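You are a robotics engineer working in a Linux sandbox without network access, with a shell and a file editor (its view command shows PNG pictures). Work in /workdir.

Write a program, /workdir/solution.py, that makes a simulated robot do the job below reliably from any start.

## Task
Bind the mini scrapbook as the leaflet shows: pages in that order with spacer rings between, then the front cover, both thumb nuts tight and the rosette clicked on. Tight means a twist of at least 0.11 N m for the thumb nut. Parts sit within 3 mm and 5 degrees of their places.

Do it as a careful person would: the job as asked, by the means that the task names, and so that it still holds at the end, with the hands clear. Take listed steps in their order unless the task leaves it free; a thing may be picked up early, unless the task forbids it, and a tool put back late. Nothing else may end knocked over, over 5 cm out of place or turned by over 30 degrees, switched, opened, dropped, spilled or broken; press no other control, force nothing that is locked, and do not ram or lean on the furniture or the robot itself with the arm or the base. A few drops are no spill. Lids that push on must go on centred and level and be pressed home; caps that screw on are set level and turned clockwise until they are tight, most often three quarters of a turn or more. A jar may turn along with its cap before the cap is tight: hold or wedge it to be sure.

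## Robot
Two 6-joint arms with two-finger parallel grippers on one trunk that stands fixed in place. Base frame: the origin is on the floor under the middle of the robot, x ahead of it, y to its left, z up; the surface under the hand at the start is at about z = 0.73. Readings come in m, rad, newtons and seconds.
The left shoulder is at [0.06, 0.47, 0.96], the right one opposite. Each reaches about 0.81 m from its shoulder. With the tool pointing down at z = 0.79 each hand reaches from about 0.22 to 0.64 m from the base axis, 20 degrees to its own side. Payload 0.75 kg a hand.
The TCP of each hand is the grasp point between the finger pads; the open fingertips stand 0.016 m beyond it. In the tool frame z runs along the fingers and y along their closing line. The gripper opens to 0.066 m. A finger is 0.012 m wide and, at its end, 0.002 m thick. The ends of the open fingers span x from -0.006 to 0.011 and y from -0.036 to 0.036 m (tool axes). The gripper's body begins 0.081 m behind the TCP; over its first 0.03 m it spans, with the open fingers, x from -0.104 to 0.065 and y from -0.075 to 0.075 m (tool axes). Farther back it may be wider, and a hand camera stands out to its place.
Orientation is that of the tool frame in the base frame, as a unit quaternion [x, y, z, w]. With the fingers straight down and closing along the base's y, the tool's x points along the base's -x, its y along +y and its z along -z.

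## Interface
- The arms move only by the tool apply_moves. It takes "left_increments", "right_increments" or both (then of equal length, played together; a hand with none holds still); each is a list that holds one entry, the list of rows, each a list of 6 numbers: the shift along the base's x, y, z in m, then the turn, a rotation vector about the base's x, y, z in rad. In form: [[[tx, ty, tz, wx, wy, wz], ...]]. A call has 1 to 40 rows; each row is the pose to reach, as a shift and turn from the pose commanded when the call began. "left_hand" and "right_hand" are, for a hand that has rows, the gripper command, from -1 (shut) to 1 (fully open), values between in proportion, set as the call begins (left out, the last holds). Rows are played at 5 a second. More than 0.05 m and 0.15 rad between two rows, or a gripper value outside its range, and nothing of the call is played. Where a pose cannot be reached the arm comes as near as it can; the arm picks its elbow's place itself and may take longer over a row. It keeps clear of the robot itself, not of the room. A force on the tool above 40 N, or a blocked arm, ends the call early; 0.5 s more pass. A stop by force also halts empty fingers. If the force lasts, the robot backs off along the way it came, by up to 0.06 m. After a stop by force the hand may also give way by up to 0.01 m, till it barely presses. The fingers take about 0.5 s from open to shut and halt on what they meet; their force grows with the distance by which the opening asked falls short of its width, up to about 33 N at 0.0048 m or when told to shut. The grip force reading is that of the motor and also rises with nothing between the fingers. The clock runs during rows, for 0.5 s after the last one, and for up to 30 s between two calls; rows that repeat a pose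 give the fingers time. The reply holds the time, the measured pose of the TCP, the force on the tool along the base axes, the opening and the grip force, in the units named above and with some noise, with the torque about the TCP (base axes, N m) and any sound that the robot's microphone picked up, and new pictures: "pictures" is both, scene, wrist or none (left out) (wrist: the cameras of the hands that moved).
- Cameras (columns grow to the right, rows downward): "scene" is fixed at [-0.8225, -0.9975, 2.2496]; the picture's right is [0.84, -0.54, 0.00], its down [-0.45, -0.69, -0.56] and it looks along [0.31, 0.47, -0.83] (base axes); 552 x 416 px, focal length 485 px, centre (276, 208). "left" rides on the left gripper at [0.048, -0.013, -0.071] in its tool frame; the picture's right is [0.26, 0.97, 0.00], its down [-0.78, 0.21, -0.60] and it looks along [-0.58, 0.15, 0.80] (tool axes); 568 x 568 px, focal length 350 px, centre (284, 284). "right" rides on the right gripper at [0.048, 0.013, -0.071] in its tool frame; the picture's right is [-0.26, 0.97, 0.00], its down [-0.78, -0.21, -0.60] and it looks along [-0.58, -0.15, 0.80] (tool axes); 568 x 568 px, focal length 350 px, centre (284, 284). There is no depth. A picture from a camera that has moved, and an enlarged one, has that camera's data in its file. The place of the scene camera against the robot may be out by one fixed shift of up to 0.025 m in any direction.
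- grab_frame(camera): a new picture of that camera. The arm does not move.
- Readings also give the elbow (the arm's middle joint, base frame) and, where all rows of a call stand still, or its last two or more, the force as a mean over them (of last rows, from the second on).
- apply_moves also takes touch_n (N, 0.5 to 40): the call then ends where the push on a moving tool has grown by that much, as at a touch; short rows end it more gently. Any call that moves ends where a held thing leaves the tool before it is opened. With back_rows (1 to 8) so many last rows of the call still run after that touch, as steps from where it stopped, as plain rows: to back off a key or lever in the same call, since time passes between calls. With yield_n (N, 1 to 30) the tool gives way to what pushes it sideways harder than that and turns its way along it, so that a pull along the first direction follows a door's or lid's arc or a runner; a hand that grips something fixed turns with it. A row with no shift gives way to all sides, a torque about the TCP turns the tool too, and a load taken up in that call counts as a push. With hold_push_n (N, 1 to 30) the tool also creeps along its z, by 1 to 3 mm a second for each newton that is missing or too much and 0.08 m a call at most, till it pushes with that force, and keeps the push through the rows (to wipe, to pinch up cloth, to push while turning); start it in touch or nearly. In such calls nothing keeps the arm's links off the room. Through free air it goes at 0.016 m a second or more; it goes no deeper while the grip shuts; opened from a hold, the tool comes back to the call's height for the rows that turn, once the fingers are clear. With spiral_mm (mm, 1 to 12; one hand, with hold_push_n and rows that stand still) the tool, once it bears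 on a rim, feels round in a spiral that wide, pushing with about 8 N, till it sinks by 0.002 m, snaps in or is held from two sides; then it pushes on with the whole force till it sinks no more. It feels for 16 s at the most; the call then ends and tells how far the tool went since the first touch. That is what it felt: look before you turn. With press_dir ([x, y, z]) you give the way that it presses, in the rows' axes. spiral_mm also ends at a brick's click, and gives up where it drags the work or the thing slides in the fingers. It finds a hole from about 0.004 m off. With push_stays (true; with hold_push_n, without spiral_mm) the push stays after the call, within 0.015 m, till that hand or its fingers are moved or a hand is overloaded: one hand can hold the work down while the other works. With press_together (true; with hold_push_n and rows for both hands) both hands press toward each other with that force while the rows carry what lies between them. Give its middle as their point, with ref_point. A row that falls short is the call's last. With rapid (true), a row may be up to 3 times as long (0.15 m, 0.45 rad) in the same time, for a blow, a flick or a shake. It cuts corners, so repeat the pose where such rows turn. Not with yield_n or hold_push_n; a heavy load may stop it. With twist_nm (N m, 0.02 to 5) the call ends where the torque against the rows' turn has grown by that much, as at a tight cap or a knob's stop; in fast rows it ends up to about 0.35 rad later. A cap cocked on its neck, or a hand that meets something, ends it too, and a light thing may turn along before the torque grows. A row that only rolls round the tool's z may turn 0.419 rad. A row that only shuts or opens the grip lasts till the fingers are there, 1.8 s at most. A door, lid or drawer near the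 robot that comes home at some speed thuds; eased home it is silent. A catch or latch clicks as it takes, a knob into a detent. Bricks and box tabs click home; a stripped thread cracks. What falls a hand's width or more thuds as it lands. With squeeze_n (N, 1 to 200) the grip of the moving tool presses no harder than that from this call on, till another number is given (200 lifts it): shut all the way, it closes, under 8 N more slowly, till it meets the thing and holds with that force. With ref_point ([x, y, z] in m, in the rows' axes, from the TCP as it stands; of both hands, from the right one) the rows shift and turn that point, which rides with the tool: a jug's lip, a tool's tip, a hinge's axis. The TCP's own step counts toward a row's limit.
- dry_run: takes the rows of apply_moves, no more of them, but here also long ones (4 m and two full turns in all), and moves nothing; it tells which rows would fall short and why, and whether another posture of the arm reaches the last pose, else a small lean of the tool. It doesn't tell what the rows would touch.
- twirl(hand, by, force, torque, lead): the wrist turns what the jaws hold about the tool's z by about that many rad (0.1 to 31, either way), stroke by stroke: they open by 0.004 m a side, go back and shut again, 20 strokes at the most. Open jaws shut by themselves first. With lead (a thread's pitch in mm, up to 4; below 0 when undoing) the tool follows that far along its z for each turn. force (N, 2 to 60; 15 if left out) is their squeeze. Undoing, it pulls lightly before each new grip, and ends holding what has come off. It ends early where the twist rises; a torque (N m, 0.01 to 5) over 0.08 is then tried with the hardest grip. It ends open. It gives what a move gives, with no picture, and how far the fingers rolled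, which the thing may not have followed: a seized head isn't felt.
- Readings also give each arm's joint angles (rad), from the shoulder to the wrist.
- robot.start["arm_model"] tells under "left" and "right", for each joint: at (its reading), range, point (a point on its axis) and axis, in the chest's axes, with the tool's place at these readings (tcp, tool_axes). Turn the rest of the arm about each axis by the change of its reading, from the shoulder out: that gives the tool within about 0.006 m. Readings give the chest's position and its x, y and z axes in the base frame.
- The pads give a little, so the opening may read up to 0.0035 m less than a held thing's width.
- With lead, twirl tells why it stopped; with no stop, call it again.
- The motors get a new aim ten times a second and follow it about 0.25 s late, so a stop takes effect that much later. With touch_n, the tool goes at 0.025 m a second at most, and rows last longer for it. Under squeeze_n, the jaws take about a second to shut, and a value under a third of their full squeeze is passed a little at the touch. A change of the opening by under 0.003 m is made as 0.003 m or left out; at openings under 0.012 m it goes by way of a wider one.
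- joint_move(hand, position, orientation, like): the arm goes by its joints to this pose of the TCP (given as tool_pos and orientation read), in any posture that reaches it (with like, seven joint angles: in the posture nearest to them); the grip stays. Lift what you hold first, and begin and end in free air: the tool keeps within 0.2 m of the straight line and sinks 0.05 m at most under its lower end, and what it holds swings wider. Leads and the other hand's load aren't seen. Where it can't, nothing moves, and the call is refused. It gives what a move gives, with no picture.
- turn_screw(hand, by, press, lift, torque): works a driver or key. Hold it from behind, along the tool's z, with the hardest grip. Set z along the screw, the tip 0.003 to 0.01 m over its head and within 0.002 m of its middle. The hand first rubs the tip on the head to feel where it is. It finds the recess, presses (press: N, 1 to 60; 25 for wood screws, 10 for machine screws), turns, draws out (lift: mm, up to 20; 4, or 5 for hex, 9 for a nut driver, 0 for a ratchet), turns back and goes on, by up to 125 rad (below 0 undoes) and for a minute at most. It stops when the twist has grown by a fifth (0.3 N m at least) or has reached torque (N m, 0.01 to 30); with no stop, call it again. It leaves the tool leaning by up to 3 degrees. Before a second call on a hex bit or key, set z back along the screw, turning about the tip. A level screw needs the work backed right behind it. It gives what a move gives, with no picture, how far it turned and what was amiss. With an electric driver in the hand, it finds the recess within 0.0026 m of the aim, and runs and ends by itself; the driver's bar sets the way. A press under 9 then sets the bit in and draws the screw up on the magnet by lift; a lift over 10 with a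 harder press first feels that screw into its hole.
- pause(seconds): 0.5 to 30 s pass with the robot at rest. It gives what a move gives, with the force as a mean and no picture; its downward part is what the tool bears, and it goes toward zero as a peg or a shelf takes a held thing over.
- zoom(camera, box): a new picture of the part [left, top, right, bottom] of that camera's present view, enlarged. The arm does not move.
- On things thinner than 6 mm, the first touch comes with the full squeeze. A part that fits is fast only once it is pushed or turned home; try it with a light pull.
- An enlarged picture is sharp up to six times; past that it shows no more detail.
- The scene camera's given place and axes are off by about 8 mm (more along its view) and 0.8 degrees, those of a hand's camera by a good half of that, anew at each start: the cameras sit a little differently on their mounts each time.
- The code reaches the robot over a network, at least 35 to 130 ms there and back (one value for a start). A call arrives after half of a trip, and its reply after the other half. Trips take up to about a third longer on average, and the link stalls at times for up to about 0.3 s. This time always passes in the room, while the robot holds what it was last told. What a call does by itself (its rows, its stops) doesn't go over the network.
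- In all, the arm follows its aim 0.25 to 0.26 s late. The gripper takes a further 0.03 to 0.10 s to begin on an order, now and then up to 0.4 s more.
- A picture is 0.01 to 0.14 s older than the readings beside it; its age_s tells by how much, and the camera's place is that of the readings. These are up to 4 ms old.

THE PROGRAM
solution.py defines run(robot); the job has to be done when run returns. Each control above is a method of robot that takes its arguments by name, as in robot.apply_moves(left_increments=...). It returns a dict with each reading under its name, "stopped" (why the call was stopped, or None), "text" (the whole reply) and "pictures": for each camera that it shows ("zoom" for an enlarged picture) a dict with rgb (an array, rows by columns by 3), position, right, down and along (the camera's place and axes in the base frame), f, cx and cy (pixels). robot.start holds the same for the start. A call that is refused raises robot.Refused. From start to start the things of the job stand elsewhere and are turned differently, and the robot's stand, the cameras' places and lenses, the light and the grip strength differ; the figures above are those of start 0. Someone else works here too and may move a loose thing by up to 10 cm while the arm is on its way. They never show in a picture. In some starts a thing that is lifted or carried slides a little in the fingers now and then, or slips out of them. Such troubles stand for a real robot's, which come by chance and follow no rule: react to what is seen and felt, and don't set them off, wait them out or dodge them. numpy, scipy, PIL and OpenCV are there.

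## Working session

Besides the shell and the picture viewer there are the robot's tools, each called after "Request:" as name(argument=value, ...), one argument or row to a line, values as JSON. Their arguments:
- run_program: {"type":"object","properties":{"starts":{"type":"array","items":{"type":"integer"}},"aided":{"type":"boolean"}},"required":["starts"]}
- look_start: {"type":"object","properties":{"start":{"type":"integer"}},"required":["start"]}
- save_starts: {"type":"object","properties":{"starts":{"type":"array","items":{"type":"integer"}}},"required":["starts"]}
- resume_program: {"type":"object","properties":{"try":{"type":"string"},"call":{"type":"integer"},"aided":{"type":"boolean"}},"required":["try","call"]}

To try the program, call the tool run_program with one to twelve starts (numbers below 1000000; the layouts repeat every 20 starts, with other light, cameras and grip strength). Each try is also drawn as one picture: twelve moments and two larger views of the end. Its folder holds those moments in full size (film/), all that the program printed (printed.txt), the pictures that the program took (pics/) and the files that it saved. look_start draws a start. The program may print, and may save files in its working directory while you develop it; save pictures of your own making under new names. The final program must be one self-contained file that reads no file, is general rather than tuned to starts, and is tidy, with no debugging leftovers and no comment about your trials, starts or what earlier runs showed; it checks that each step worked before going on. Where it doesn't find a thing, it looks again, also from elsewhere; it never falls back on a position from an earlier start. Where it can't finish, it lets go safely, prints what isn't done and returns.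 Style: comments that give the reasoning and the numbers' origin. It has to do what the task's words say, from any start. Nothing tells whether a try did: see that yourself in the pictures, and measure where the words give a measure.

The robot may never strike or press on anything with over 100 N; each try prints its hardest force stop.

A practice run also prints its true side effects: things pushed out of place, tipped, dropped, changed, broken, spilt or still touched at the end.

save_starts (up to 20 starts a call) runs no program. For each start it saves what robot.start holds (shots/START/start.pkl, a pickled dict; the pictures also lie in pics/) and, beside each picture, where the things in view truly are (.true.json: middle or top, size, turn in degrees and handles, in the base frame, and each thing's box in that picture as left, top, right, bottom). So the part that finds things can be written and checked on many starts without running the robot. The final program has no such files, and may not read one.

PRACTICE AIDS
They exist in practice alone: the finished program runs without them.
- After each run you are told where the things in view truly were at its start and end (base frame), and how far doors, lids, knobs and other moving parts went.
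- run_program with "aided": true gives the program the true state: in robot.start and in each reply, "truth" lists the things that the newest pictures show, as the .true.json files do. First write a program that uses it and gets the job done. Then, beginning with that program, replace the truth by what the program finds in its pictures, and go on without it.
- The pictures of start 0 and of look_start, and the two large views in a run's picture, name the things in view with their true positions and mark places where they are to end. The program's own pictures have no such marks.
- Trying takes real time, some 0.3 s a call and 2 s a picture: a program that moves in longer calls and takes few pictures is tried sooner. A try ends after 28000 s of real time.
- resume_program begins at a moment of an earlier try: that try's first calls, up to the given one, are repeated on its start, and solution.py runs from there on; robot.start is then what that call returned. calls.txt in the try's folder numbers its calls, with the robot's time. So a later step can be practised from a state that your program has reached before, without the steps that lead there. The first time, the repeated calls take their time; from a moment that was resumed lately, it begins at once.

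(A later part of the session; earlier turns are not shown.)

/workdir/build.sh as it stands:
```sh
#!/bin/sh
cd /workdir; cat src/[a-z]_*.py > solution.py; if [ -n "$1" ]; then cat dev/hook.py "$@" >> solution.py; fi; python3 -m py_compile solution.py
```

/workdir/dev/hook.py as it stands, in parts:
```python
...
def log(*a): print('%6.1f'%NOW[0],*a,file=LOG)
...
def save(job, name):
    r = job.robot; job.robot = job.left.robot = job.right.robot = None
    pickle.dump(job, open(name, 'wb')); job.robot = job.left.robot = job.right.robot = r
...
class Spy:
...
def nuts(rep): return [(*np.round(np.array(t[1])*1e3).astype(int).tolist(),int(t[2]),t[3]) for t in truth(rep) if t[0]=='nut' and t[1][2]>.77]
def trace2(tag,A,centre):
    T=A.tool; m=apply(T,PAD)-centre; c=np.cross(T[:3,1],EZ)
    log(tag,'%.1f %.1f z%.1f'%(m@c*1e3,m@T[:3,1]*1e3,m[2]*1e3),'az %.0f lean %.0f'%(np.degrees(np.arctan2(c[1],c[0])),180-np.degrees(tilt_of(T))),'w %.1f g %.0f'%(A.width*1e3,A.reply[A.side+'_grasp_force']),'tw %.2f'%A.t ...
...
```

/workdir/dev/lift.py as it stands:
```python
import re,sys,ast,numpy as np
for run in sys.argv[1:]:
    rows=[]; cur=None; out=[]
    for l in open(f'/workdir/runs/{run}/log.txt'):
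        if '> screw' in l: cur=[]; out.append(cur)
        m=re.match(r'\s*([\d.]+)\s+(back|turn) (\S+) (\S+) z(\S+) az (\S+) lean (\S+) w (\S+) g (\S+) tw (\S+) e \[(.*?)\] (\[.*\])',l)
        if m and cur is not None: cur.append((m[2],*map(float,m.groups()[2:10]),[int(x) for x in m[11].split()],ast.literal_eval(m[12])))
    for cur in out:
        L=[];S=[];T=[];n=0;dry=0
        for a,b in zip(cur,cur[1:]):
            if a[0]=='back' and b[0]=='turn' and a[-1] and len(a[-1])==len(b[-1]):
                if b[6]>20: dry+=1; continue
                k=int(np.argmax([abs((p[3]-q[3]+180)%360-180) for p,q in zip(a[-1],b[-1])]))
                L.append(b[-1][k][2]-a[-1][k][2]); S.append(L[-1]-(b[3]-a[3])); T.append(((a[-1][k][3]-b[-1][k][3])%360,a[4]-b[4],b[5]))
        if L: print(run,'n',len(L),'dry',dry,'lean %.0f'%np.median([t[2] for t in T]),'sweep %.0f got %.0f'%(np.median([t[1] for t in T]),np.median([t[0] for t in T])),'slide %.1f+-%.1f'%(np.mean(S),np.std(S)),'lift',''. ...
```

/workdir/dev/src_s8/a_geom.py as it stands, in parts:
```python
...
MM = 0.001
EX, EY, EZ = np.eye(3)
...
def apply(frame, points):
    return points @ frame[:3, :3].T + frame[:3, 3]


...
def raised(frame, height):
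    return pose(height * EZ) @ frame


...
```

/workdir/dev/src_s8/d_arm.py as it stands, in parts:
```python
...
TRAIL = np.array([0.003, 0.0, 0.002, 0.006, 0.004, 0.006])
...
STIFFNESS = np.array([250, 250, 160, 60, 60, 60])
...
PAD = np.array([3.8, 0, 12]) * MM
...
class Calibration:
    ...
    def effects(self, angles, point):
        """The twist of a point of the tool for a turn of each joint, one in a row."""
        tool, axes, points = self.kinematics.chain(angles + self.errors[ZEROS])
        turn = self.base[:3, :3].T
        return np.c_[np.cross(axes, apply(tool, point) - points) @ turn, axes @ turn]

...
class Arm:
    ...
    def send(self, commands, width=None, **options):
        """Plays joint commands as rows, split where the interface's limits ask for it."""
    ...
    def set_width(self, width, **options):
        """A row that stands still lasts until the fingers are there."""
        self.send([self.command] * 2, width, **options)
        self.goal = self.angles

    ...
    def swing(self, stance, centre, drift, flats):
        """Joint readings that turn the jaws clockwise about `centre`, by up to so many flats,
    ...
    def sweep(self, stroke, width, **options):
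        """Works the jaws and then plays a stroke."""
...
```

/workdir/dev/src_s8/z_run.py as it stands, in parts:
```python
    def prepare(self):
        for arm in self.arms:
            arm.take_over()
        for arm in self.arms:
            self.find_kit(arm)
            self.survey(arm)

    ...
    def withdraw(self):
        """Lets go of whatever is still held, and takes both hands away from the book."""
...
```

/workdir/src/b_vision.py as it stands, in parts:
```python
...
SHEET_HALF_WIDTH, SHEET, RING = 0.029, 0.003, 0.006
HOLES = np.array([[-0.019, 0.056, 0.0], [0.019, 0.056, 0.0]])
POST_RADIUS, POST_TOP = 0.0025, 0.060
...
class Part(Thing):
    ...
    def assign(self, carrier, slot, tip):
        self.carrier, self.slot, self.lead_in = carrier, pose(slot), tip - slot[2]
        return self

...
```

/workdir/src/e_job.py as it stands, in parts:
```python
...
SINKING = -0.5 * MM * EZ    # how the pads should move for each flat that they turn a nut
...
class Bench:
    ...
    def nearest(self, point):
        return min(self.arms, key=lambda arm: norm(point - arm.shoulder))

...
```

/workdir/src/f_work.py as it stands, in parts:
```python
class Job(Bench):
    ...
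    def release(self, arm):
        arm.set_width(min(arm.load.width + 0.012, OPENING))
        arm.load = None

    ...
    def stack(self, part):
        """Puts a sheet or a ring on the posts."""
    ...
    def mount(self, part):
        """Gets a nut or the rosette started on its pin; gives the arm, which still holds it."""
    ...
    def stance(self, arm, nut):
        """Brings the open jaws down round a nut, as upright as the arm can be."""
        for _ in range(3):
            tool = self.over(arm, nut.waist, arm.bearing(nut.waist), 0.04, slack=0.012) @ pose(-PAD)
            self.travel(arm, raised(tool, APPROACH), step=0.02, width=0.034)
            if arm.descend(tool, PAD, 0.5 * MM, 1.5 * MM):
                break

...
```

```bash
cd /workdir && ls -l --time-style=full-iso runs/032_start*/log.txt | cut -c40-; awk '$1>180 && $1<260' runs/032_start15/log.txt | grep -E ' (back|turn) ' | cut -c1-130
```

```text
01 12:24:45.940444217 +0000 runs/032_start0/log.txt
01 12:22:44.707609604 +0000 runs/032_start1/log.txt
01 12:27:49.876646428 +0000 runs/032_start15/log.txt
01 12:23:05.875526225 +0000 runs/032_start18/log.txt
01 12:14:35.678408734 +0000 runs/032_start29/log.txt
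01 12:14:54.290409519 +0000 runs/032_start30/log.txt
01 12:14:46.484248392 +0000 runs/032_start31/log.txt
01 12:22:47.828799117 +0000 runs/032_start6/log.txt
 185.7  back 1.1 -3.9 z9.0 az -7 lean 29 w 27.5 g 0 tw 0.05 e [  1 -11   0 -11   3   6] [(546, 32, 809, 97, 0)]
 187.9 turn -1.5 -0.2 z-2.7 az -76 lean 28 w 27.5 g 0 tw -0.02 e [ -3 -19 -14   8   4  -7] [(546, 32, 809, 97, 0)]
 190.2  back 0.2 0.7 z1.5 az -7 lean 28 w 27.5 g 0 tw 0.01 e [  3 -13  -3  -9   1   8] [(546, 32, 809, 97, 0)]
 193.4 turn 0.3 0.3 z0.3 az -76 lean 29 w 16.4 g 10 tw -0.03 e [ -4 -19  -6  14   0  -6] [(547, 29, 814, 37, 2)]
 195.6  back 0.3 -1.1 z1.8 az -7 lean 29 w 28.3 g 0 tw -0.01 e [  3 -11  -5 -13   8   8] [(548, 31, 809, 38, 0)]
 198.6 turn -0.2 0.8 z1.0 az -76 lean 28 w 16.4 g 9 tw -0.01 e [ -3 -20  -1  15  -5 -11] [(548, 29, 814, -7, 2)]
 201.0  back -0.7 0.8 z-0.2 az -7 lean 28 w 28.3 g 0 tw 0.01 e [  2 -10 -14  -7   8   4] [(548, 31, 809, -8, 0)]
 204.2 turn -1.3 1.0 z-2.3 az -76 lean 29 w 16.2 g 9 tw 0.04 e [ -1 -18 -16   9   8  -4] [(548, 29, 812, -51, 2)]
 206.5  back -1.0 0.5 z-0.9 az -7 lean 28 w 28.3 g 0 tw 0.01 e [  3 -12 -10 -14   5   8] [(548, 31, 809, -51, 0)]
 209.6 turn -0.9 1.3 z-1.7 az -76 lean 29 w 16.2 g 9 tw -0.01 e [  1 -21 -11   4   3  -1] [(548, 29, 812, -97, 2)]
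 211.8  back -0.1 0.3 z0.7 az -7 lean 28 w 28.3 g 0 tw 0.02 e [  3 -12  -8 -12   5  12] [(548, 31, 808, -97, 0)]
 214.8 turn -1.1 1.4 z-1.0 az -76 lean 28 w 16.4 g 9 tw -0.01 e [  0 -20  -9  13   1  -7] [(548, 30, 811, -143, 1)]
 217.2  back 0.0 0.4 z-0.1 az -7 lean 28 w 28.3 g 0 tw 0.02 e [  4 -13  -8 -12   6   9] [(548, 31, 808, -143, 0)]
 220.2 turn -0.8 0.3 z-1.4 az -76 lean 28 w 16.2 g 8 tw -0.00 e [ -1 -20 -11  11   1 -10] [(547, 28, 815, 174, 3)]
 222.6  back -0.7 -0.3 z1.0 az -7 lean 28 w 28.3 g 0 tw 0.01 e [  3 -11  -9 -14   5   7] [(548, 31, 808, 174, 0)]
 225.9 turn -1.4 1.2 z-1.1 az -76 lean 28 w 16.2 g 8 tw -0.01 e [  1 -20 -10  11  -1  -9] [(548, 29, 812, 128, 2)]
 228.3  back -1.3 0.7 z-1.9 az -7 lean 28 w 28.3 g 0 tw 0.05 e [  2 -12 -15 -10   7   7] [(548, 31, 808, 128, 0)]
 231.3 turn -1.2 1.3 z-1.5 az -76 lean 28 w 16.4 g 8 tw -0.02 e [  1 -21  -8  14  -1 -11] [(548, 28, 813, 84, 2)]
 233.7  back 0.6 -1.3 z4.1 az -7 lean 29 w 28.3 g 0 tw -0.02 e [  2 -10  -3 -14   2  12] [(548, 31, 808, 83, 0)]
 236.7 turn 0.6 1.6 z1.3 az -76 lean 29 w 16.4 g 9 tw -0.00 e [  1 -23   4  16  -6 -12] [(548, 28, 813, 38, 3)]
 239.1  back 0.3 -0.5 z1.5 az -7 lean 29 w 27.4 g 0 tw 0.03 e [  3 -11  -7 -14   6   9] [(548, 31, 808, 38, 0)]
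 242.0 turn -0.6 1.1 z-0.7 az -76 lean 28 w 16.4 g 9 tw -0.02 e [  1 -20  -7  17   0  -8] [(548, 28, 813, -7, 2)]
 244.4  back -0.7 0.9 z-1.4 az -7 lean 28 w 28.3 g 0 tw -0.02 e [  2 -11 -16  -9   9   4] [(548, 31, 808, -7, 0)]
 247.5 turn -1.0 1.0 z-1.3 az -76 lean 29 w 16.4 g 8 tw -0.03 e [  4 -21  -9   5   0   1] [(547, 29, 812, -52, 2)]
 250.1  back 0.8 -0.3 z2.3 az -8 lean 29 w 28.3 g 0 tw 0.06 e [  4 -11  -5 -15   5  14] [(547, 31, 808, -52, 0)]
 253.1 turn -1.3 0.4 z-2.4 az -76 lean 28 w 16.4 g 9 tw -0.01 e [  3 -20 -14  11   3  -2] [(547, 30, 810, -98, 1)]
 255.4  back -0.6 1.2 z-1.0 az -7 lean 28 w 28.3 g 0 tw 0.00 e [  3 -11 -14 -12   6   9] [(547, 31, 808, -98, 0)]
 258.4 turn -0.2 0.7 z-0.6 az -75 lean 28 w 16.4 g 8 tw -0.03 e [  1 -19 -10  18   3 -13] [(547, 28, 813, -142, 2)]
```

```bash
cd /workdir && cat > dev/x11.py <<'E'
def sweep2(A, stroke, width, push=0, split=None, **options):
    lag = A.neutral - A.angles
    commands = stroke + lag + TRAIL * np.sign(np.diff(stroke, axis=0, prepend=[A.angles]))
    commands = commands - push*np.array([A.calibration.effects(q, PAD)[:, 2] for q in stroke]) / STIFFNESS
    A.heard = ""
    if split is None: A.send([A.command] * 2 + list(commands), width, **options)
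    else:
        A.send([A.command] * 2, width, **options); trace2('  row',A,split)
        for c in commands: A.send([c],None,**options); trace2('  row',A,split)
    A.goal = A.angles
def run(robot):
    import os
    robot=Spy(robot,1500); job=Job(robot); k=-1
    s=int(os.getcwd().split('start')[-1])
    try:
        job.prepare()
        cover=job.sheets[-1]; job.stack(cover.assign(job.back,SHEET*EZ,POST_TOP))
        nut=job.nuts[0].assign(job.back,HOLES[1]+.051*EZ,POST_TOP)
        A=job.nearest(nut.waist); job.release(job.mount(nut)); nut.place=raised(nut.seat,nut.travel)
        job.stance(A,nut); save(job,'job1.pkl'); stance=A.angles
        def one(width,push=0,split=False,sq=10,learn=True,**o):
            stroke=A.swing(stance,nut.waist+2*MM*EZ-nut.droop,SINKING,6)
            A.sweep(stroke[:max(np.abs(stroke-A.angles).sum(1).argmin(),1)][::-1],nut.width+.01,rapid=True)
            before=apply(A.tool,PAD)-nut.waist-2*MM*EZ; trace2(' back',A,nut.waist)
            sweep2(A,stroke[1:],width,push,nut.waist if split else None,squeeze_n=sq,rapid=True,**o)
            trace2('turn',A,nut.waist)
            nut.droop=nut.droop+.4*before
        log('> screw V dry'); [one(None) for _ in range(3)]
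        log('> screw V dry split'); [one(None,split=True) for _ in range(2)]
        for name,kw in [[('30N p6',dict(sq=30,push=6)),('18N p4',dict(sq=18,push=4)),('10N p4',dict(sq=10,push=4))],[('30N p10',dict(sq=30,push=10)),('18N p8',dict(sq=18,push=8)),('30N p0',dict(sq=30))]][s>=20]:
            log('> screw V',name); [one(0,**kw) for _ in range(7)]
        log('> screw V split'); [one(0,split=True) for _ in range(2)]
        A.set_width(.03)
    except Exception: log(traceback.format_exc()); print(traceback.format_exc()[-200:])
    job.withdraw()
E
./build.sh dev/x11.py && python3 -c "import solution"
```

```text
(no output)
```

Request:
run_program(
  starts=[6,15,26,35],
  aided=true,
)

```text
start 6: the program ran to its end; ended at 296 s after 200 calls; force stops 0; side effects: none; picture: runs/033_start6/film.png
truly, at the start (base frame, m): photo page middle [0.483, -0.27, 0.759], turned -90.0 degrees; spacer ring middle [0.383, 0.25, 0.757], turned -90.0 degrees; spacer ring middle [0.383, -0.39, 0.757], turned -90.0 degrees; photo page middle [0.583, 0.12, 0.759], turned -90.0 degrees; spacer ring middle [0.433, -0.39, 0.757], turned -90.0 degrees; photo page middle [0.383, -0.27, 0.759], turned -90.0 degrees; spacer ring middle [0.483, -0.39, 0.757], turned -90.0 degrees; photo page middle [0.383, 0.12, 0.759], turned -90.0 degrees; spacer ring middle [0.533, 0.25, 0.757], turned -90.0 degrees; spacer ring middle [0.533, -0.39, 0.757], turned -90.0 degrees; photo page middle [0.583, -0.27, 0.759], turned -90.0 degrees; spacer ring middle [0.583, 0.25, 0.757], turned -90.0 degrees; spacer ring middle [0.583, -0.39, 0.757], turned -90.0 degrees; front cover middle [0.483, 0.12, 0.758], turned -90.0 degrees; thumb nut middle [0.391, 0.008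, 0.753], turned 1.0 degrees; thumb nut middle [0.408, -0.065, 0.753], turned 90.0 degrees
truly, at the end (base frame, m): photo page middle [0.483, -0.27, 0.759], turned -90.0 degrees; spacer ring middle [0.383, -0.39, 0.757], turned -90.0 degrees; photo page middle [0.583, 0.12, 0.759], turned -90.0 degrees; spacer ring middle [0.433, -0.39, 0.757], turned -90.0 degrees; photo page middle [0.383, -0.27, 0.759], turned -90.0 degrees; spacer ring middle [0.483, -0.39, 0.757], turned -90.0 degrees; photo page middle [0.383, 0.12, 0.759], turned -90.0 degrees; spacer ring middle [0.533, -0.39, 0.757], turned -90.0 degrees; photo page middle [0.583, -0.27, 0.759], turned -90.0 degrees; spacer ring middle [0.583, -0.39, 0.757], turned -90.0 degrees; front cover middle [0.528, -0.075, 0.754], turned -90.0 degrees; thumb nut middle [0.547, -0.019, 0.806], turned 141.0 degrees; snap rosette middle [0.408, -0.132, 0.757], turned 90.0 degrees; binding board middle [0.483, -0.07, 0.744], turned -90.0 degrees; back cover middle [0.528, -0.075, 0.778], turned -90.0 degrees

start 15: the program ran to its end; ended at 309 s after 211 calls; force stops 0; side effects: none; picture: runs/033_start15/film.png
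truly, at the start (base frame, m): photo page middle [0.483, -0.219, 0.759], turned -90.0 degrees; spacer ring middle [0.383, 0.3, 0.757], turned -90.0 degrees; spacer ring middle [0.383, -0.34, 0.757], turned -90.0 degrees; photo page middle [0.583, 0.171, 0.759], turned -90.0 degrees; spacer ring middle [0.433, 0.3, 0.757], turned -90.0 degrees; spacer ring middle [0.433, -0.34, 0.757], turned -90.0 degrees; photo page middle [0.383, -0.219, 0.759], turned -90.0 degrees; spacer ring middle [0.483, -0.34, 0.757], turned -90.0 degrees; photo page middle [0.383, 0.171, 0.759], turned -90.0 degrees; spacer ring middle [0.533, -0.34, 0.757], turned -90.0 degrees; photo page middle [0.583, -0.219, 0.759], turned -90.0 degrees; spacer ring middle [0.583, -0.34, 0.757], turned -90.0 degrees; front cover middle [0.483, 0.17, 0.758], turned -90.0 degrees; thumb nut middle [0.408, 0.045, 0.753], turned 90.0 degrees; thumb nut middle [0.408, -0.015, 0.753], turned 90.0 degrees; snap rosette middle [0.392, -0.086, 0.757], turned -152.0 degrees
truly, at the end (base frame, m): photo page middle [0.483, -0.219, 0.759], turned -90.0 degrees; spacer ring middle [0.383, -0.34, 0.757], turned -90.0 degrees; photo page middle [0.583, 0.171, 0.759], turned -90.0 degrees; spacer ring middle [0.433, -0.34, 0.757], turned -90.0 degrees; photo page middle [0.383, -0.219, 0.759], turned -90.0 degrees; spacer ring middle [0.483, -0.34, 0.757], turned -90.0 degrees; photo page middle [0.383, 0.171, 0.759], turned -90.0 degrees; spacer ring middle [0.533, -0.34, 0.757], turned -90.0 degrees; photo page middle [0.583, -0.219, 0.759], turned -90.0 degrees; spacer ring middle [0.583, -0.34, 0.757], turned -90.0 degrees; front cover middle [0.528, -0.025, 0.754], turned -91.0 degrees; thumb nut middle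 [0.548, 0.031, 0.806], turned -8.0 degrees; binding board middle [0.483, -0.02, 0.744], turned -90.0 degrees; back cover middle [0.528, -0.025, 0.778], turned -91.0 degrees

start 26: the program ran to its end; ended at 318 s after 230 calls; force stops 0; side effects: none; picture: runs/033_start26/film.png
truly, at the start (base frame, m): photo page middle [0.483, -0.269, 0.759], turned -90.0 degrees; spacer ring middle [0.383, 0.25, 0.757], turned -90.0 degrees; spacer ring middle [0.383, -0.39, 0.757], turned -90.0 degrees; photo page middle [0.583, 0.121, 0.759], turned -90.0 degrees; spacer ring middle [0.433, -0.39, 0.757], turned -90.0 degrees; photo page middle [0.383, -0.269, 0.759], turned -90.0 degrees; spacer ring middle [0.483, 0.25, 0.757], turned -90.0 degrees; spacer ring middle [0.483, -0.39, 0.757], turned -90.0 degrees; photo page middle [0.383, 0.121, 0.759], turned -90.0 degrees; spacer ring middle [0.533, 0.25, 0.757], turned -90.0 degrees; spacer ring middle [0.533, -0.39, 0.757], turned -90.0 degrees; photo page middle [0.583, -0.269, 0.759], turned -90.0 degrees; spacer ring middle [0.583, 0.25, 0.757], turned -90.0 degrees; spacer ring middle [0.583, -0.39, 0.757], turned -90.0 degrees; front cover middle [0.483, 0.12, 0.758], turned -90.0 degrees; thumb nut middle [0.391, 0.008, 0.753], turned 1.0 degrees
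truly, at the end (base frame, m): photo page middle [0.483, -0.269, 0.759], turned -90.0 degrees; spacer ring middle [0.383, -0.39, 0.757], turned -90.0 degrees; photo page middle [0.583, 0.121, 0.759], turned -90.0 degrees; spacer ring middle [0.433, -0.39, 0.757], turned -90.0 degrees; photo page middle [0.383, -0.269, 0.759], turned -90.0 degrees; spacer ring middle [0.483, -0.39, 0.757], turned -90.0 degrees; photo page middle [0.383, 0.121, 0.759], turned -90.0 degrees; spacer ring middle [0.533, -0.39, 0.757], turned -90.0 degrees; photo page middle [0.583, -0.269, 0.759], turned -90.0 degrees; spacer ring middle [0.583, -0.39, 0.757], turned -90.0 degrees; front cover middle [0.528, -0.075, 0.754], turned -91.0 degrees; thumb nut middle [0.547, -0.019, 0.806], turned -150.0 degrees; binding board middle [0.483, -0.07, 0.744], turned -90.0 degrees; back cover middle [0.528, -0.075, 0.778], turned -91.0 degrees

start 35: the program ran to its end; ended at 310 s after 208 calls; force stops 0; side effects: none; picture: runs/033_start35/film.png
truly, at the start (base frame, m): photo page middle [0.483, -0.22, 0.759], turned -90.0 degrees; spacer ring middle [0.383, 0.3, 0.757], turned -90.0 degrees; spacer ring middle [0.383, -0.34, 0.757], turned -90.0 degrees; photo page middle [0.583, 0.17, 0.759], turned -90.0 degrees; spacer ring middle [0.433, 0.3, 0.757], turned -90.0 degrees; photo page middle [0.383, -0.22, 0.759], turned -90.0 degrees; spacer ring middle [0.483, -0.34, 0.757], turned -90.0 degrees; photo page middle [0.383, 0.17, 0.759], turned -90.0 degrees; spacer ring middle [0.533, -0.34, 0.757], turned -90.0 degrees; photo page middle [0.583, -0.22, 0.759], turned -90.0 degrees; spacer ring middle [0.583, -0.34, 0.757], turned -90.0 degrees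; front cover middle [0.483, 0.17, 0.758], turned -90.0 degrees; thumb nut middle [0.408, 0.045, 0.753], turned 90.0 degrees; thumb nut middle [0.408, -0.015, 0.753], turned 90.0 degrees; snap rosette middle [0.392, -0.086, 0.757], turned -152.0 degrees; binding board middle [0.483, -0.02, 0.744], turned -90.0 degrees
truly, at the end (base frame, m): photo page middle [0.483, -0.219, 0.759], turned -90.0 degrees; spacer ring middle [0.383, -0.34, 0.757], turned -90.0 degrees; photo page middle [0.583, 0.171, 0.759], turned -90.0 degrees; spacer ring middle [0.433, -0.34, 0.757], turned -90.0 degrees; photo page middle [0.383, -0.219, 0.759], turned -90.0 degrees; spacer ring middle [0.483, -0.34, 0.757], turned -90.0 degrees; photo page middle [0.383, 0.171, 0.759], turned -90.0 degrees; spacer ring middle [0.533, -0.34, 0.757], turned -90.0 degrees; photo page middle [0.583, -0.219, 0.759], turned -90.0 degrees; spacer ring middle [0.583, -0.34, 0.757], turned -90.0 degrees; front cover middle [0.528, -0.025, 0.754], turned -91.0 degrees; thumb nut middle [0.548, 0.031, 0.806], turned 173.0 degrees; binding board middle [0.483, -0.02, 0.744], turned -90.0 degrees; back cover middle [0.528, -0.025, 0.778], turned -91.0 degrees
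```

```bash
cd /workdir; for s in 6 15; do echo == $s; awk '/V dry split/{f=1} /V 30N/{f=0} /V split/{f=1} f' runs/033_start$s/log.txt | grep -E ' (back|turn|row) |V ' | cut -c8-125 | sed 's/ tw [-0-9.]*//; s/ g [0-9]*//' | awk 'NR<=10 || NR>=20 && NR<=29'; done; for s in 6 15 26 35; do echo == $s; grep '> screw' runs/033_start$s/log.txt | cut -c16- | tr '\n' ';'; echo; python3 dev/lift.py 033_start$s; done
```

```text
== 6
> screw V dry split
 back 0.3 -1.1 z3.5 az 77 lean 30 w 27.8 e [ -3 -17   0  14   1 -10] [(547, -19, 809, 89, 0)]
  row 0.6 -0.6 z3.7 az 77 lean 30 w 27.8 e [ -1 -20   4   3  -4   1] [(547, -19, 809, 89, 0)]
  row -3.8 1.9 z-4.2 az 66 lean 25 w 27.8 e [  5 -18 -26 -11   9  12] [(547, -19, 809, 89, 0)]
  row -2.5 0.4 z-0.4 az 55 lean 23 w 27.8 e [  5 -22  -4  -8  -6  11] [(547, -19, 809, 89, 0)]
  row -1.6 0.4 z-1.6 az 43 lean 23 w 27.8 e [  3 -21 -10  -5  -2   9] [(547, -19, 809, 89, 0)]
  row -1.2 0.4 z-0.6 az 31 lean 24 w 27.8 e [  5 -19  -6 -10  -1  10] [(547, -19, 809, 89, 0)]
  row -0.2 0.8 z1.3 az 20 lean 26 w 27.8 e [  4 -21   4 -10  -6  11] [(547, -19, 809, 89, 0)]
  row -0.6 1.1 z0.3 az 8 lean 30 w 27.8 e [  4 -19  -1 -10   0   6] [(547, -19, 809, 89, 0)]
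turn -0.6 1.1 z0.3 az 8 lean 30 w 27.8 e [  4 -19  -1 -10   0   6] [(547, -19, 809, 89, 0)]
> screw V split
 back -0.5 0.7 z-0.7 az 77 lean 29 w 28.1 e [ -3 -26  -3  12   2  -6] [(548, -19, 806, -103, 0)]
  row -1.0 -0.4 z-0.6 az 77 lean 30 w 17.4 e [  1 -27  -3   2   3   2] [(547, -19, 806, -102, 0)]
  row -2.0 -0.6 z-1.0 az 66 lean 25 w 17.4 e [  8 -29  -1 -10   0  14] [(547, -19, 806, -113, 0)]
  row -2.1 -0.9 z-1.5 az 54 lean 23 w 17.4 e [  7 -28  -5  -6   2   9] [(547, -19, 806, -122, 0)]
  row -1.2 -1.2 z-0.6 az 43 lean 23 w 17.4 e [  8 -27  -3 -10  -5  12] [(548, -19, 807, -133, 0)]
  row -0.6 -1.4 z-2.1 az 32 lean 23 w 17.4 e [  7 -28  -3  -6   2  14] [(548, -19, 806, -141, 0)]
  row -0.5 -1.2 z-2.4 az 20 lean 26 w 17.0 e [  6 -25  -9  -1   7   1] [(548, -19, 806, -149, 0)]
  row -1.3 -0.4 z-0.7 az 8 lean 30 w 16.3 e [  4 -25  -1  -7  -5   5] [(546, -19, 808, -152, 1)]
turn -1.3 -0.4 z-0.7 az 8 lean 30 w 16.3 e [  4 -25  -1  -7  -5   5] [(546, -19, 808, -152, 1)]
== 15
> screw V dry split
 back -0.6 0.6 z1.6 az -7 lean 29 w 27.7 e [  3 -10 -14  -8   8   8] [(546, 32, 809, 93, 0)]
  row -0.2 0.9 z1.8 az -7 lean 29 w 27.7 e [  2 -11 -12  -1   6   3] [(546, 32, 809, 93, 0)]
  row -3.7 3.7 z-5.8 az -18 lean 24 w 27.7 e [ -2 -15 -26   7  10 -12] [(546, 32, 809, 93, 0)]
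  row -3.8 1.6 z-5.2 az -30 lean 22 w 27.7 e [ -4 -19 -16   8   4 -13] [(546, 32, 809, 93, 0)]
  row -3.2 1.3 z-5.1 az -41 lean 22 w 27.7 e [ -4 -19 -16  10   0 -12] [(546, 32, 809, 93, 0)]
  row -2.6 1.5 z-4.7 az -53 lean 22 w 27.7 e [ -1 -20  -9   2   2  -4] [(546, 32, 809, 93, 0)]
  row -2.1 1.3 z-3.6 az -64 lean 24 w 27.7 e [ -4 -22  -1  12  -2 -10] [(546, 32, 809, 93, 0)]
  row -2.1 -0.1 z-5.0 az -75 lean 28 w 27.7 e [ -5 -20  -8  11   4 -12] [(546, 32, 809, 93, 0)]
turn -2.1 -0.1 z-5.0 az -75 lean 28 w 27.7 e [ -5 -20  -8  11   4 -12] [(546, 32, 809, 93, 0)]
> screw V split
 back 0.2 -0.7 z3.2 az -7 lean 29 w 28.3 e [  1 -15  -5  -5   4   8] [(547, 31, 806, 83, 0)]
  row -0.3 -0.2 z2.5 az -7 lean 29 w 17.5 e [ -1 -14 -11   5   5  -3] [(547, 31, 806, 83, 0)]
  row -1.4 0.0 z-0.8 az -19 lean 24 w 17.5 e [ -6 -20 -11   8   7  -8] [(547, 31, 806, 80, 0)]
  row -2.0 0.2 z-0.9 az -30 lean 22 w 16.9 e [ -6 -23  -3   9  -4 -11] [(547, 31, 806, 74, 0)]
  row -0.9 0.9 z-1.6 az -41 lean 22 w 16.4 e [ -3 -23  -4   4  -4  -3] [(548, 31, 806, 71, 1)]
  row -0.8 1.3 z-1.8 az -53 lean 23 w 16.4 e [ -3 -21  -6   6   3  -5] [(548, 31, 806, 60, 0)]
  row -1.0 1.2 z-2.1 az -64 lean 24 w 16.4 e [ -3 -23  -1   9  -1  -8] [(548, 31, 806, 49, 0)]
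  row -1.1 1.5 z-2.6 az -76 lean 29 w 16.4 e [ -1 -20 -10   0   9  -2] [(548, 31, 806, 38, 0)]
turn -1.1 1.5 z-2.6 az -76 lean 29 w 16.4 e [ -1 -20 -10   0   9  -2] [(548, 31, 806, 38, 0)]
== 6
V dry;V dry split;V 30N p6;V 18N p4;V 10N p4;V split;
033_start6 n 7 dry 0 lean 30 sweep 68 got 66 slide 0.6+-0.7 lift 0001000
033_start6 n 7 dry 0 lean 29 sweep 68 got 65 slide 2.1+-1.1 lift 1000000
033_start6 n 7 dry 0 lean 29 sweep 69 got 45 slide 9.0+-1.6 lift 0122431
033_start6 n 2 dry 0 lean 30 sweep 68 got 58 slide 2.2+-0.2 lift 23
== 15
V dry;V dry split;V 30N p6;V 18N p4;V 10N p4;V split;
033_start15 n 7 dry 0 lean 28 sweep 69 got 66 slide 1.3+-0.9 lift 0000000
033_start15 n 7 dry 0 lean 28 sweep 69 got 45 slide 6.0+-1.5 lift 0000010
033_start15 n 7 dry 0 lean 28 sweep 69 got 45 slide 10.0+-0.6 lift 1220031
033_start15 n 2 dry 0 lean 28 sweep 69 got 46 slide 6.1+-0.3 lift 00
== 26
V dry;V dry split;V 30N p10;V 18N p8;V 30N p0;V split;
033_start26 n 7 dry 0 lean 28 sweep 68 got 64 slide 1.9+-2.1 lift 0211100
033_start26 n 7 dry 0 lean 28 sweep 68 got 64 slide 3.3+-2.3 lift 0011200
033_start26 n 7 dry 0 lean 29 sweep 68 got 67 slide 0.7+-0.8 lift 0500000
033_start26 n 2 dry 0 lean 28 sweep 68 got 57 slide 3.0+-0.8 lift 01
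== 35
V dry;V dry split;V 30N p10;V 18N p8;V 30N p0;V split;
033_start35 n 7 dry 0 lean 28 sweep 69 got 65 slide 1.7+-1.1 lift 0001010
033_start35 n 7 dry 0 lean 27 sweep 69 got 45 slide 7.9+-1.9 lift 0000000
033_start35 n 7 dry 0 lean 29 sweep 68 got 68 slide 1.7+-1.2 lift 0000000
033_start35 n 2 dry 0 lean 29 sweep 68 got 55 slide 6.2+-2.0 lift 13
```

```bash
cd /workdir
for s in 6 15; do echo == $s; awk '/V 30N p6/{f=1} /V 18N/{f=0} f' runs/033_start$s/log.txt | grep -E ' (back|turn|row) |V |TEXT' | cut -c1-125 ; done; echo; awk '/V 30N p0/{f=1} /V split/{f=0} f' runs/033_start26/log.txt | grep -E ' (back|turn|row) |V |TEXT' | cut -c1-125 | head -8;  awk '/> tighten/{f=1} /< tighten/{f=0} f' runs/032_start18/log.txt | grep -E ' (back|turn) |TEXT' | cut -c1-125 | head -20
```

```text
== 6
 162.3 > screw V 30N p6
 164.8  back 0.1 1.5 z1.9 az 77 lean 30 w 27.8 g 0 tw 0.02 e [ -2 -19  -4   1  -3   0] [(547, -19, 809, 89, 0)]
 167.2 turn -0.9 -0.6 z0.8 az 9 lean 30 w 15.9 g 33 tw -0.07 e [  8  -1  10 -12   3  17] [(546, -19, 809, 31, 0)]
 169.6  back -0.1 -1.2 z0.8 az 77 lean 30 w 27.8 g 0 tw 0.03 e [ -2 -24   5  12  -3 -13] [(546, -19, 809, 31, 0)]
 172.0 turn -0.5 -0.8 z-0.1 az 9 lean 30 w 16.6 g 33 tw -0.05 e [  7  -3  13 -11   1  17] [(546, -19, 809, -37, 0)]
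 174.4  back -0.9 -0.5 z-1.2 az 77 lean 29 w 27.8 g 0 tw 0.05 e [ -2 -27   4  14  -3  -9] [(546, -19, 809, -38, 0)]
 176.8 turn -1.4 -0.4 z-0.8 az 8 lean 29 w 15.9 g 33 tw -0.01 e [  6 -10  24 -11  -9  13] [(545, -19, 809, -104, 1)]
 179.2  back 0.0 1.0 z-0.9 az 77 lean 29 w 27.8 g 0 tw -0.00 e [ -4 -30   6  15  -5 -13] [(546, -19, 808, -104, 0)]
 181.5 turn -1.3 -0.3 z-0.7 az 8 lean 30 w 16.6 g 33 tw 0.00 e [ 6 -3  2 -4 12  5] [(545, -19, 809, -175, 1)]
 183.9  back -0.9 -0.5 z-0.4 az 77 lean 29 w 27.8 g 0 tw 0.03 e [ -1 -29   2  10  -1  -5] [(546, -19, 808, -175, 0)]
 186.3 turn -2.0 -0.1 z-0.4 az 9 lean 29 w 15.9 g 32 tw -0.03 e [  6  -6   9 -11   3  15] [(545, -19, 808, 121, 1)]
 188.7  back 1.7 0.0 z5.4 az 77 lean 29 w 27.8 g 0 tw 0.01 e [ -5 -27  13  18  -8 -15] [(546, -19, 808, 121, 0)]
 191.1 turn 1.0 -0.2 z5.6 az 9 lean 30 w 16.6 g 33 tw -0.06 e [ 8 -2 13 -3  5 12] [(545, -19, 808, 52, 0)]
 193.6  back 0.4 0.3 z3.0 az 77 lean 30 w 27.8 g 0 tw -0.01 e [ -3 -25   6  10  -5  -9] [(546, -19, 808, 52, 0)]
 196.0 turn -1.4 -0.1 z1.3 az 9 lean 30 w 15.9 g 32 tw -0.04 e [ 5 -1  4 -4 10  8] [(545, -19, 808, -14, 1)]
== 15
 176.2 > screw V 30N p6
 178.4  back 0.5 -0.9 z4.4 az -7 lean 29 w 27.7 g 0 tw 0.02 e [  1 -16   7 -11  -7  10] [(546, 32, 809, 93, 0)]
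 180.8 turn -1.0 0.2 z3.2 az -76 lean 29 w 15.8 g 33 tw -0.02 e [ -6   8   6   6   4 -12] [(546, 33, 809, 37, 1)]
 183.2  back -1.6 1.5 z-4.5 az -7 lean 28 w 27.7 g 0 tw 0.04 e [  3 -18 -14 -10   7   5] [(546, 32, 809, 37, 0)]
 185.5 turn -3.3 0.2 z-4.7 az -75 lean 28 w 16.7 g 32 tw -0.07 e [ -4  -2   5   7   6 -12] [(546, 34, 809, -32, 3)]
 188.0  back 0.6 0.8 z1.6 az -7 lean 29 w 27.7 g 0 tw 0.01 e [  2 -16  -8  -4   4   1] [(546, 32, 809, -32, 0)]
 190.4 turn -2.8 0.2 z-1.4 az -76 lean 28 w 15.8 g 33 tw -0.04 e [-4 -1  6  6  1 -8] [(546, 35, 809, -98, 3)]
 192.8  back 0.6 -0.4 z2.2 az -7 lean 29 w 27.7 g 0 tw 0.02 e [  3 -17  -5 -10   6  14] [(546, 32, 808, -99, 0)]
 195.4 turn -0.1 -0.6 z1.4 az -76 lean 29 w 16.7 g 33 tw 0.02 e [-5  1  7 -2  5 -5] [(546, 32, 808, -168, 1)]
 198.0  back -0.8 -0.3 z1.3 az -7 lean 29 w 27.7 g 0 tw -0.00 e [  1 -16  -9  -5   5   5] [(546, 32, 808, -168, 1)]
 200.4 turn -2.2 -0.1 z-0.2 az -76 lean 28 w 15.8 g 33 tw -0.03 e [-4  1  3  2  5 -8] [(546, 33, 808, 127, 2)]
 202.6  back -0.4 0.7 z1.2 az -7 lean 28 w 27.7 g 0 tw -0.02 e [  3 -13 -15 -11   9   7] [(546, 32, 808, 127, 0)]
 205.1 turn -2.1 -0.1 z-0.6 az -76 lean 28 w 16.7 g 34 tw 0.01 e [-4  0  3  2  6 -8] [(545, 33, 808, 57, 2)]
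 207.5  back -0.6 -0.3 z-1.4 az -7 lean 28 w 27.7 g 0 tw -0.01 e [  3 -19 -14 -12  12   7] [(546, 33, 808, 57, 2)]
 209.9 turn -2.2 -0.1 z-1.8 az -76 lean 28 w 15.8 g 33 tw 0.01 e [-4  1 -3  0 11 -5] [(546, 34, 808, -8, 3)]

 258.8 > screw V 30N p0
 261.0  back -0.6 -0.7 z-0.5 az 77 lean 28 w 28.3 g 0 tw 0.06 e [ -2 -34  -2  13   0 -10] [(546, -19, 807, -59, 0)]
 263.4 turn 0.2 -0.2 z-0.9 az 9 lean 28 w 17.0 g 25 tw 0.01 e [  8 -28 -11 -15   8  13] [(547, -19, 807, -126, 1)]
 265.8  back 0.8 -1.1 z6.4 az 77 lean 28 w 27.8 g 0 tw 0.02 e [ -1 -29   5   9  -6  -4] [(548, -19, 807, -126, 0)]
 268.4 turn 1.6 0.9 z10.8 az 9 lean 28 w 15.8 g 25 tw 0.01 e [  8 -15  -3 -13  -2  16] [(547, -18, 812, 166, 1)]
 270.8  back 1.1 -1.3 z10.0 az 77 lean 28 w 27.8 g 0 tw 0.06 e [ -2 -15  -6  12   2  -9] [(547, -19, 807, 166, 0)]
 273.2 turn 1.6 1.3 z10.1 az 9 lean 29 w 0.0 g 19 tw 0.00 e [  7  -6 -21  -9  15  10] [(548, -19, 807, 166, 0)]
 275.6  back 1.0 -0.3 z10.6 az 77 lean 28 w 28.1 g 0 tw 0.00 e [ -3  -9  -5  13  -3 -12] [(548, -19, 807, 167, 0)]
 305.3  back -0.5 -0.1 z0.7 az -30 lean 5 w 27.3 g 0 tw -0.04 e [  2 -17   2   1  -6   3] [(498, 81, 804, 110, 0)]
 307.0 TEXT stopped in row 5 (left hand): the torque grew by the amount asked; the commanded pose is now the measured one
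 307.8 turn -0.1 0.1 z0.2 az -33 lean 5 w 16.5 g 33 tw -0.07 e [  0 -14  -9   0   2   0] [(497, 81, 804, 114, 0)]
 309.2  back 0.3 0.2 z-0.3 az -30 lean 5 w 27.5 g 0 tw 0.03 e [  3 -15  -1  -1  -4   9] [(497, 81, 804, 113, 0)]
 312.1 turn 0.8 0.6 z-1.2 az -52 lean 5 w 15.8 g 33 tw 0.18 e [  1 -14  -5   2   4 -13] [(497, 81, 804, 105, 0)]
 314.1  back -0.6 -0.2 z0.6 az -30 lean 4 w 27.8 g 0 tw -0.00 e [  3 -17   2  -1  -6   3] [(497, 81, 804, 105, 0)]
 316.6 turn 0.8 1.1 z0.2 az -53 lean 5 w 15.9 g 34 tw -0.01 e [  0 -14   0   8  -1  -7] [(498, 81, 804, 100, 0)]
 318.6  back -2.3 -0.2 z-1.5 az -30 lean 4 w 28.1 g 0 tw -0.00 e [  4 -13 -14  -5   3   8] [(498, 81, 804, 100, 0)]
 320.4 TEXT stopped in row 5 (left hand): the torque grew by the amount asked; the commanded pose is now the measured one
 321.2 turn -2.9 0.1 z-1.6 az -34 lean 4 w 16.8 g 33 tw -0.06 e [  0 -13 -14   1   7  -3] [(497, 81, 804, 103, 0)]
 322.8  back -0.6 -0.5 z-1.4 az -30 lean 5 w 27.8 g 0 tw -0.04 e [  1 -13 -14   1   0   5] [(497, 81, 804, 103, 0)]
 325.3 turn -0.2 0.4 z-0.7 az -53 lean 5 w 16.1 g 33 tw -0.02 e [ -1 -13  -6   7  -3 -10] [(498, 81, 804, 99, 0)]
 327.1  back -0.7 0.1 z0.5 az -30 lean 5 w 28.1 g 0 tw -0.02 e [  2 -16  -3   1  -5   2] [(498, 81, 804, 99, 0)]
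 328.7 TEXT stopped in row 4 (left hand): the torque grew by the amount asked; the commanded pose is now the measured one
 329.6 turn -1.2 0.2 z1.3 az -32 lean 4 w 16.8 g 33 tw 0.02 e [  0 -16  -6   2  -1  -3] [(497, 81, 805, 103, 1)]
 464.9  back -1.0 0.3 z-1.1 az -33 lean 2 w 27.9 g 0 tw -0.02 e [  4 -16  -8  -2   1   5] [(459, 81, 804, 99, 0), (497, 81, 8
 466.6 TEXT stopped in row 5 (left hand): the torque grew by the amount asked; the commanded pose is now the measured one
 467.4 turn -1.3 0.1 z-1.0 az -35 lean 2 w 16.7 g 33 tw -0.01 e [  0 -15  -6   0   0  -2] [(458, 80, 804, 95, 0), (496, 81, 8
 468.7  back -1.2 -1.9 z-0.6 az -33 lean 2 w 27.7 g 0 tw -0.06 e [  3 -14 -11   1  -5   7] [(458, 80, 804, 95, 0), (496, 81, 
 470.5 TEXT stopped in row 5 (left hand): the torque grew by the amount asked; the commanded pose is now the measured one
```

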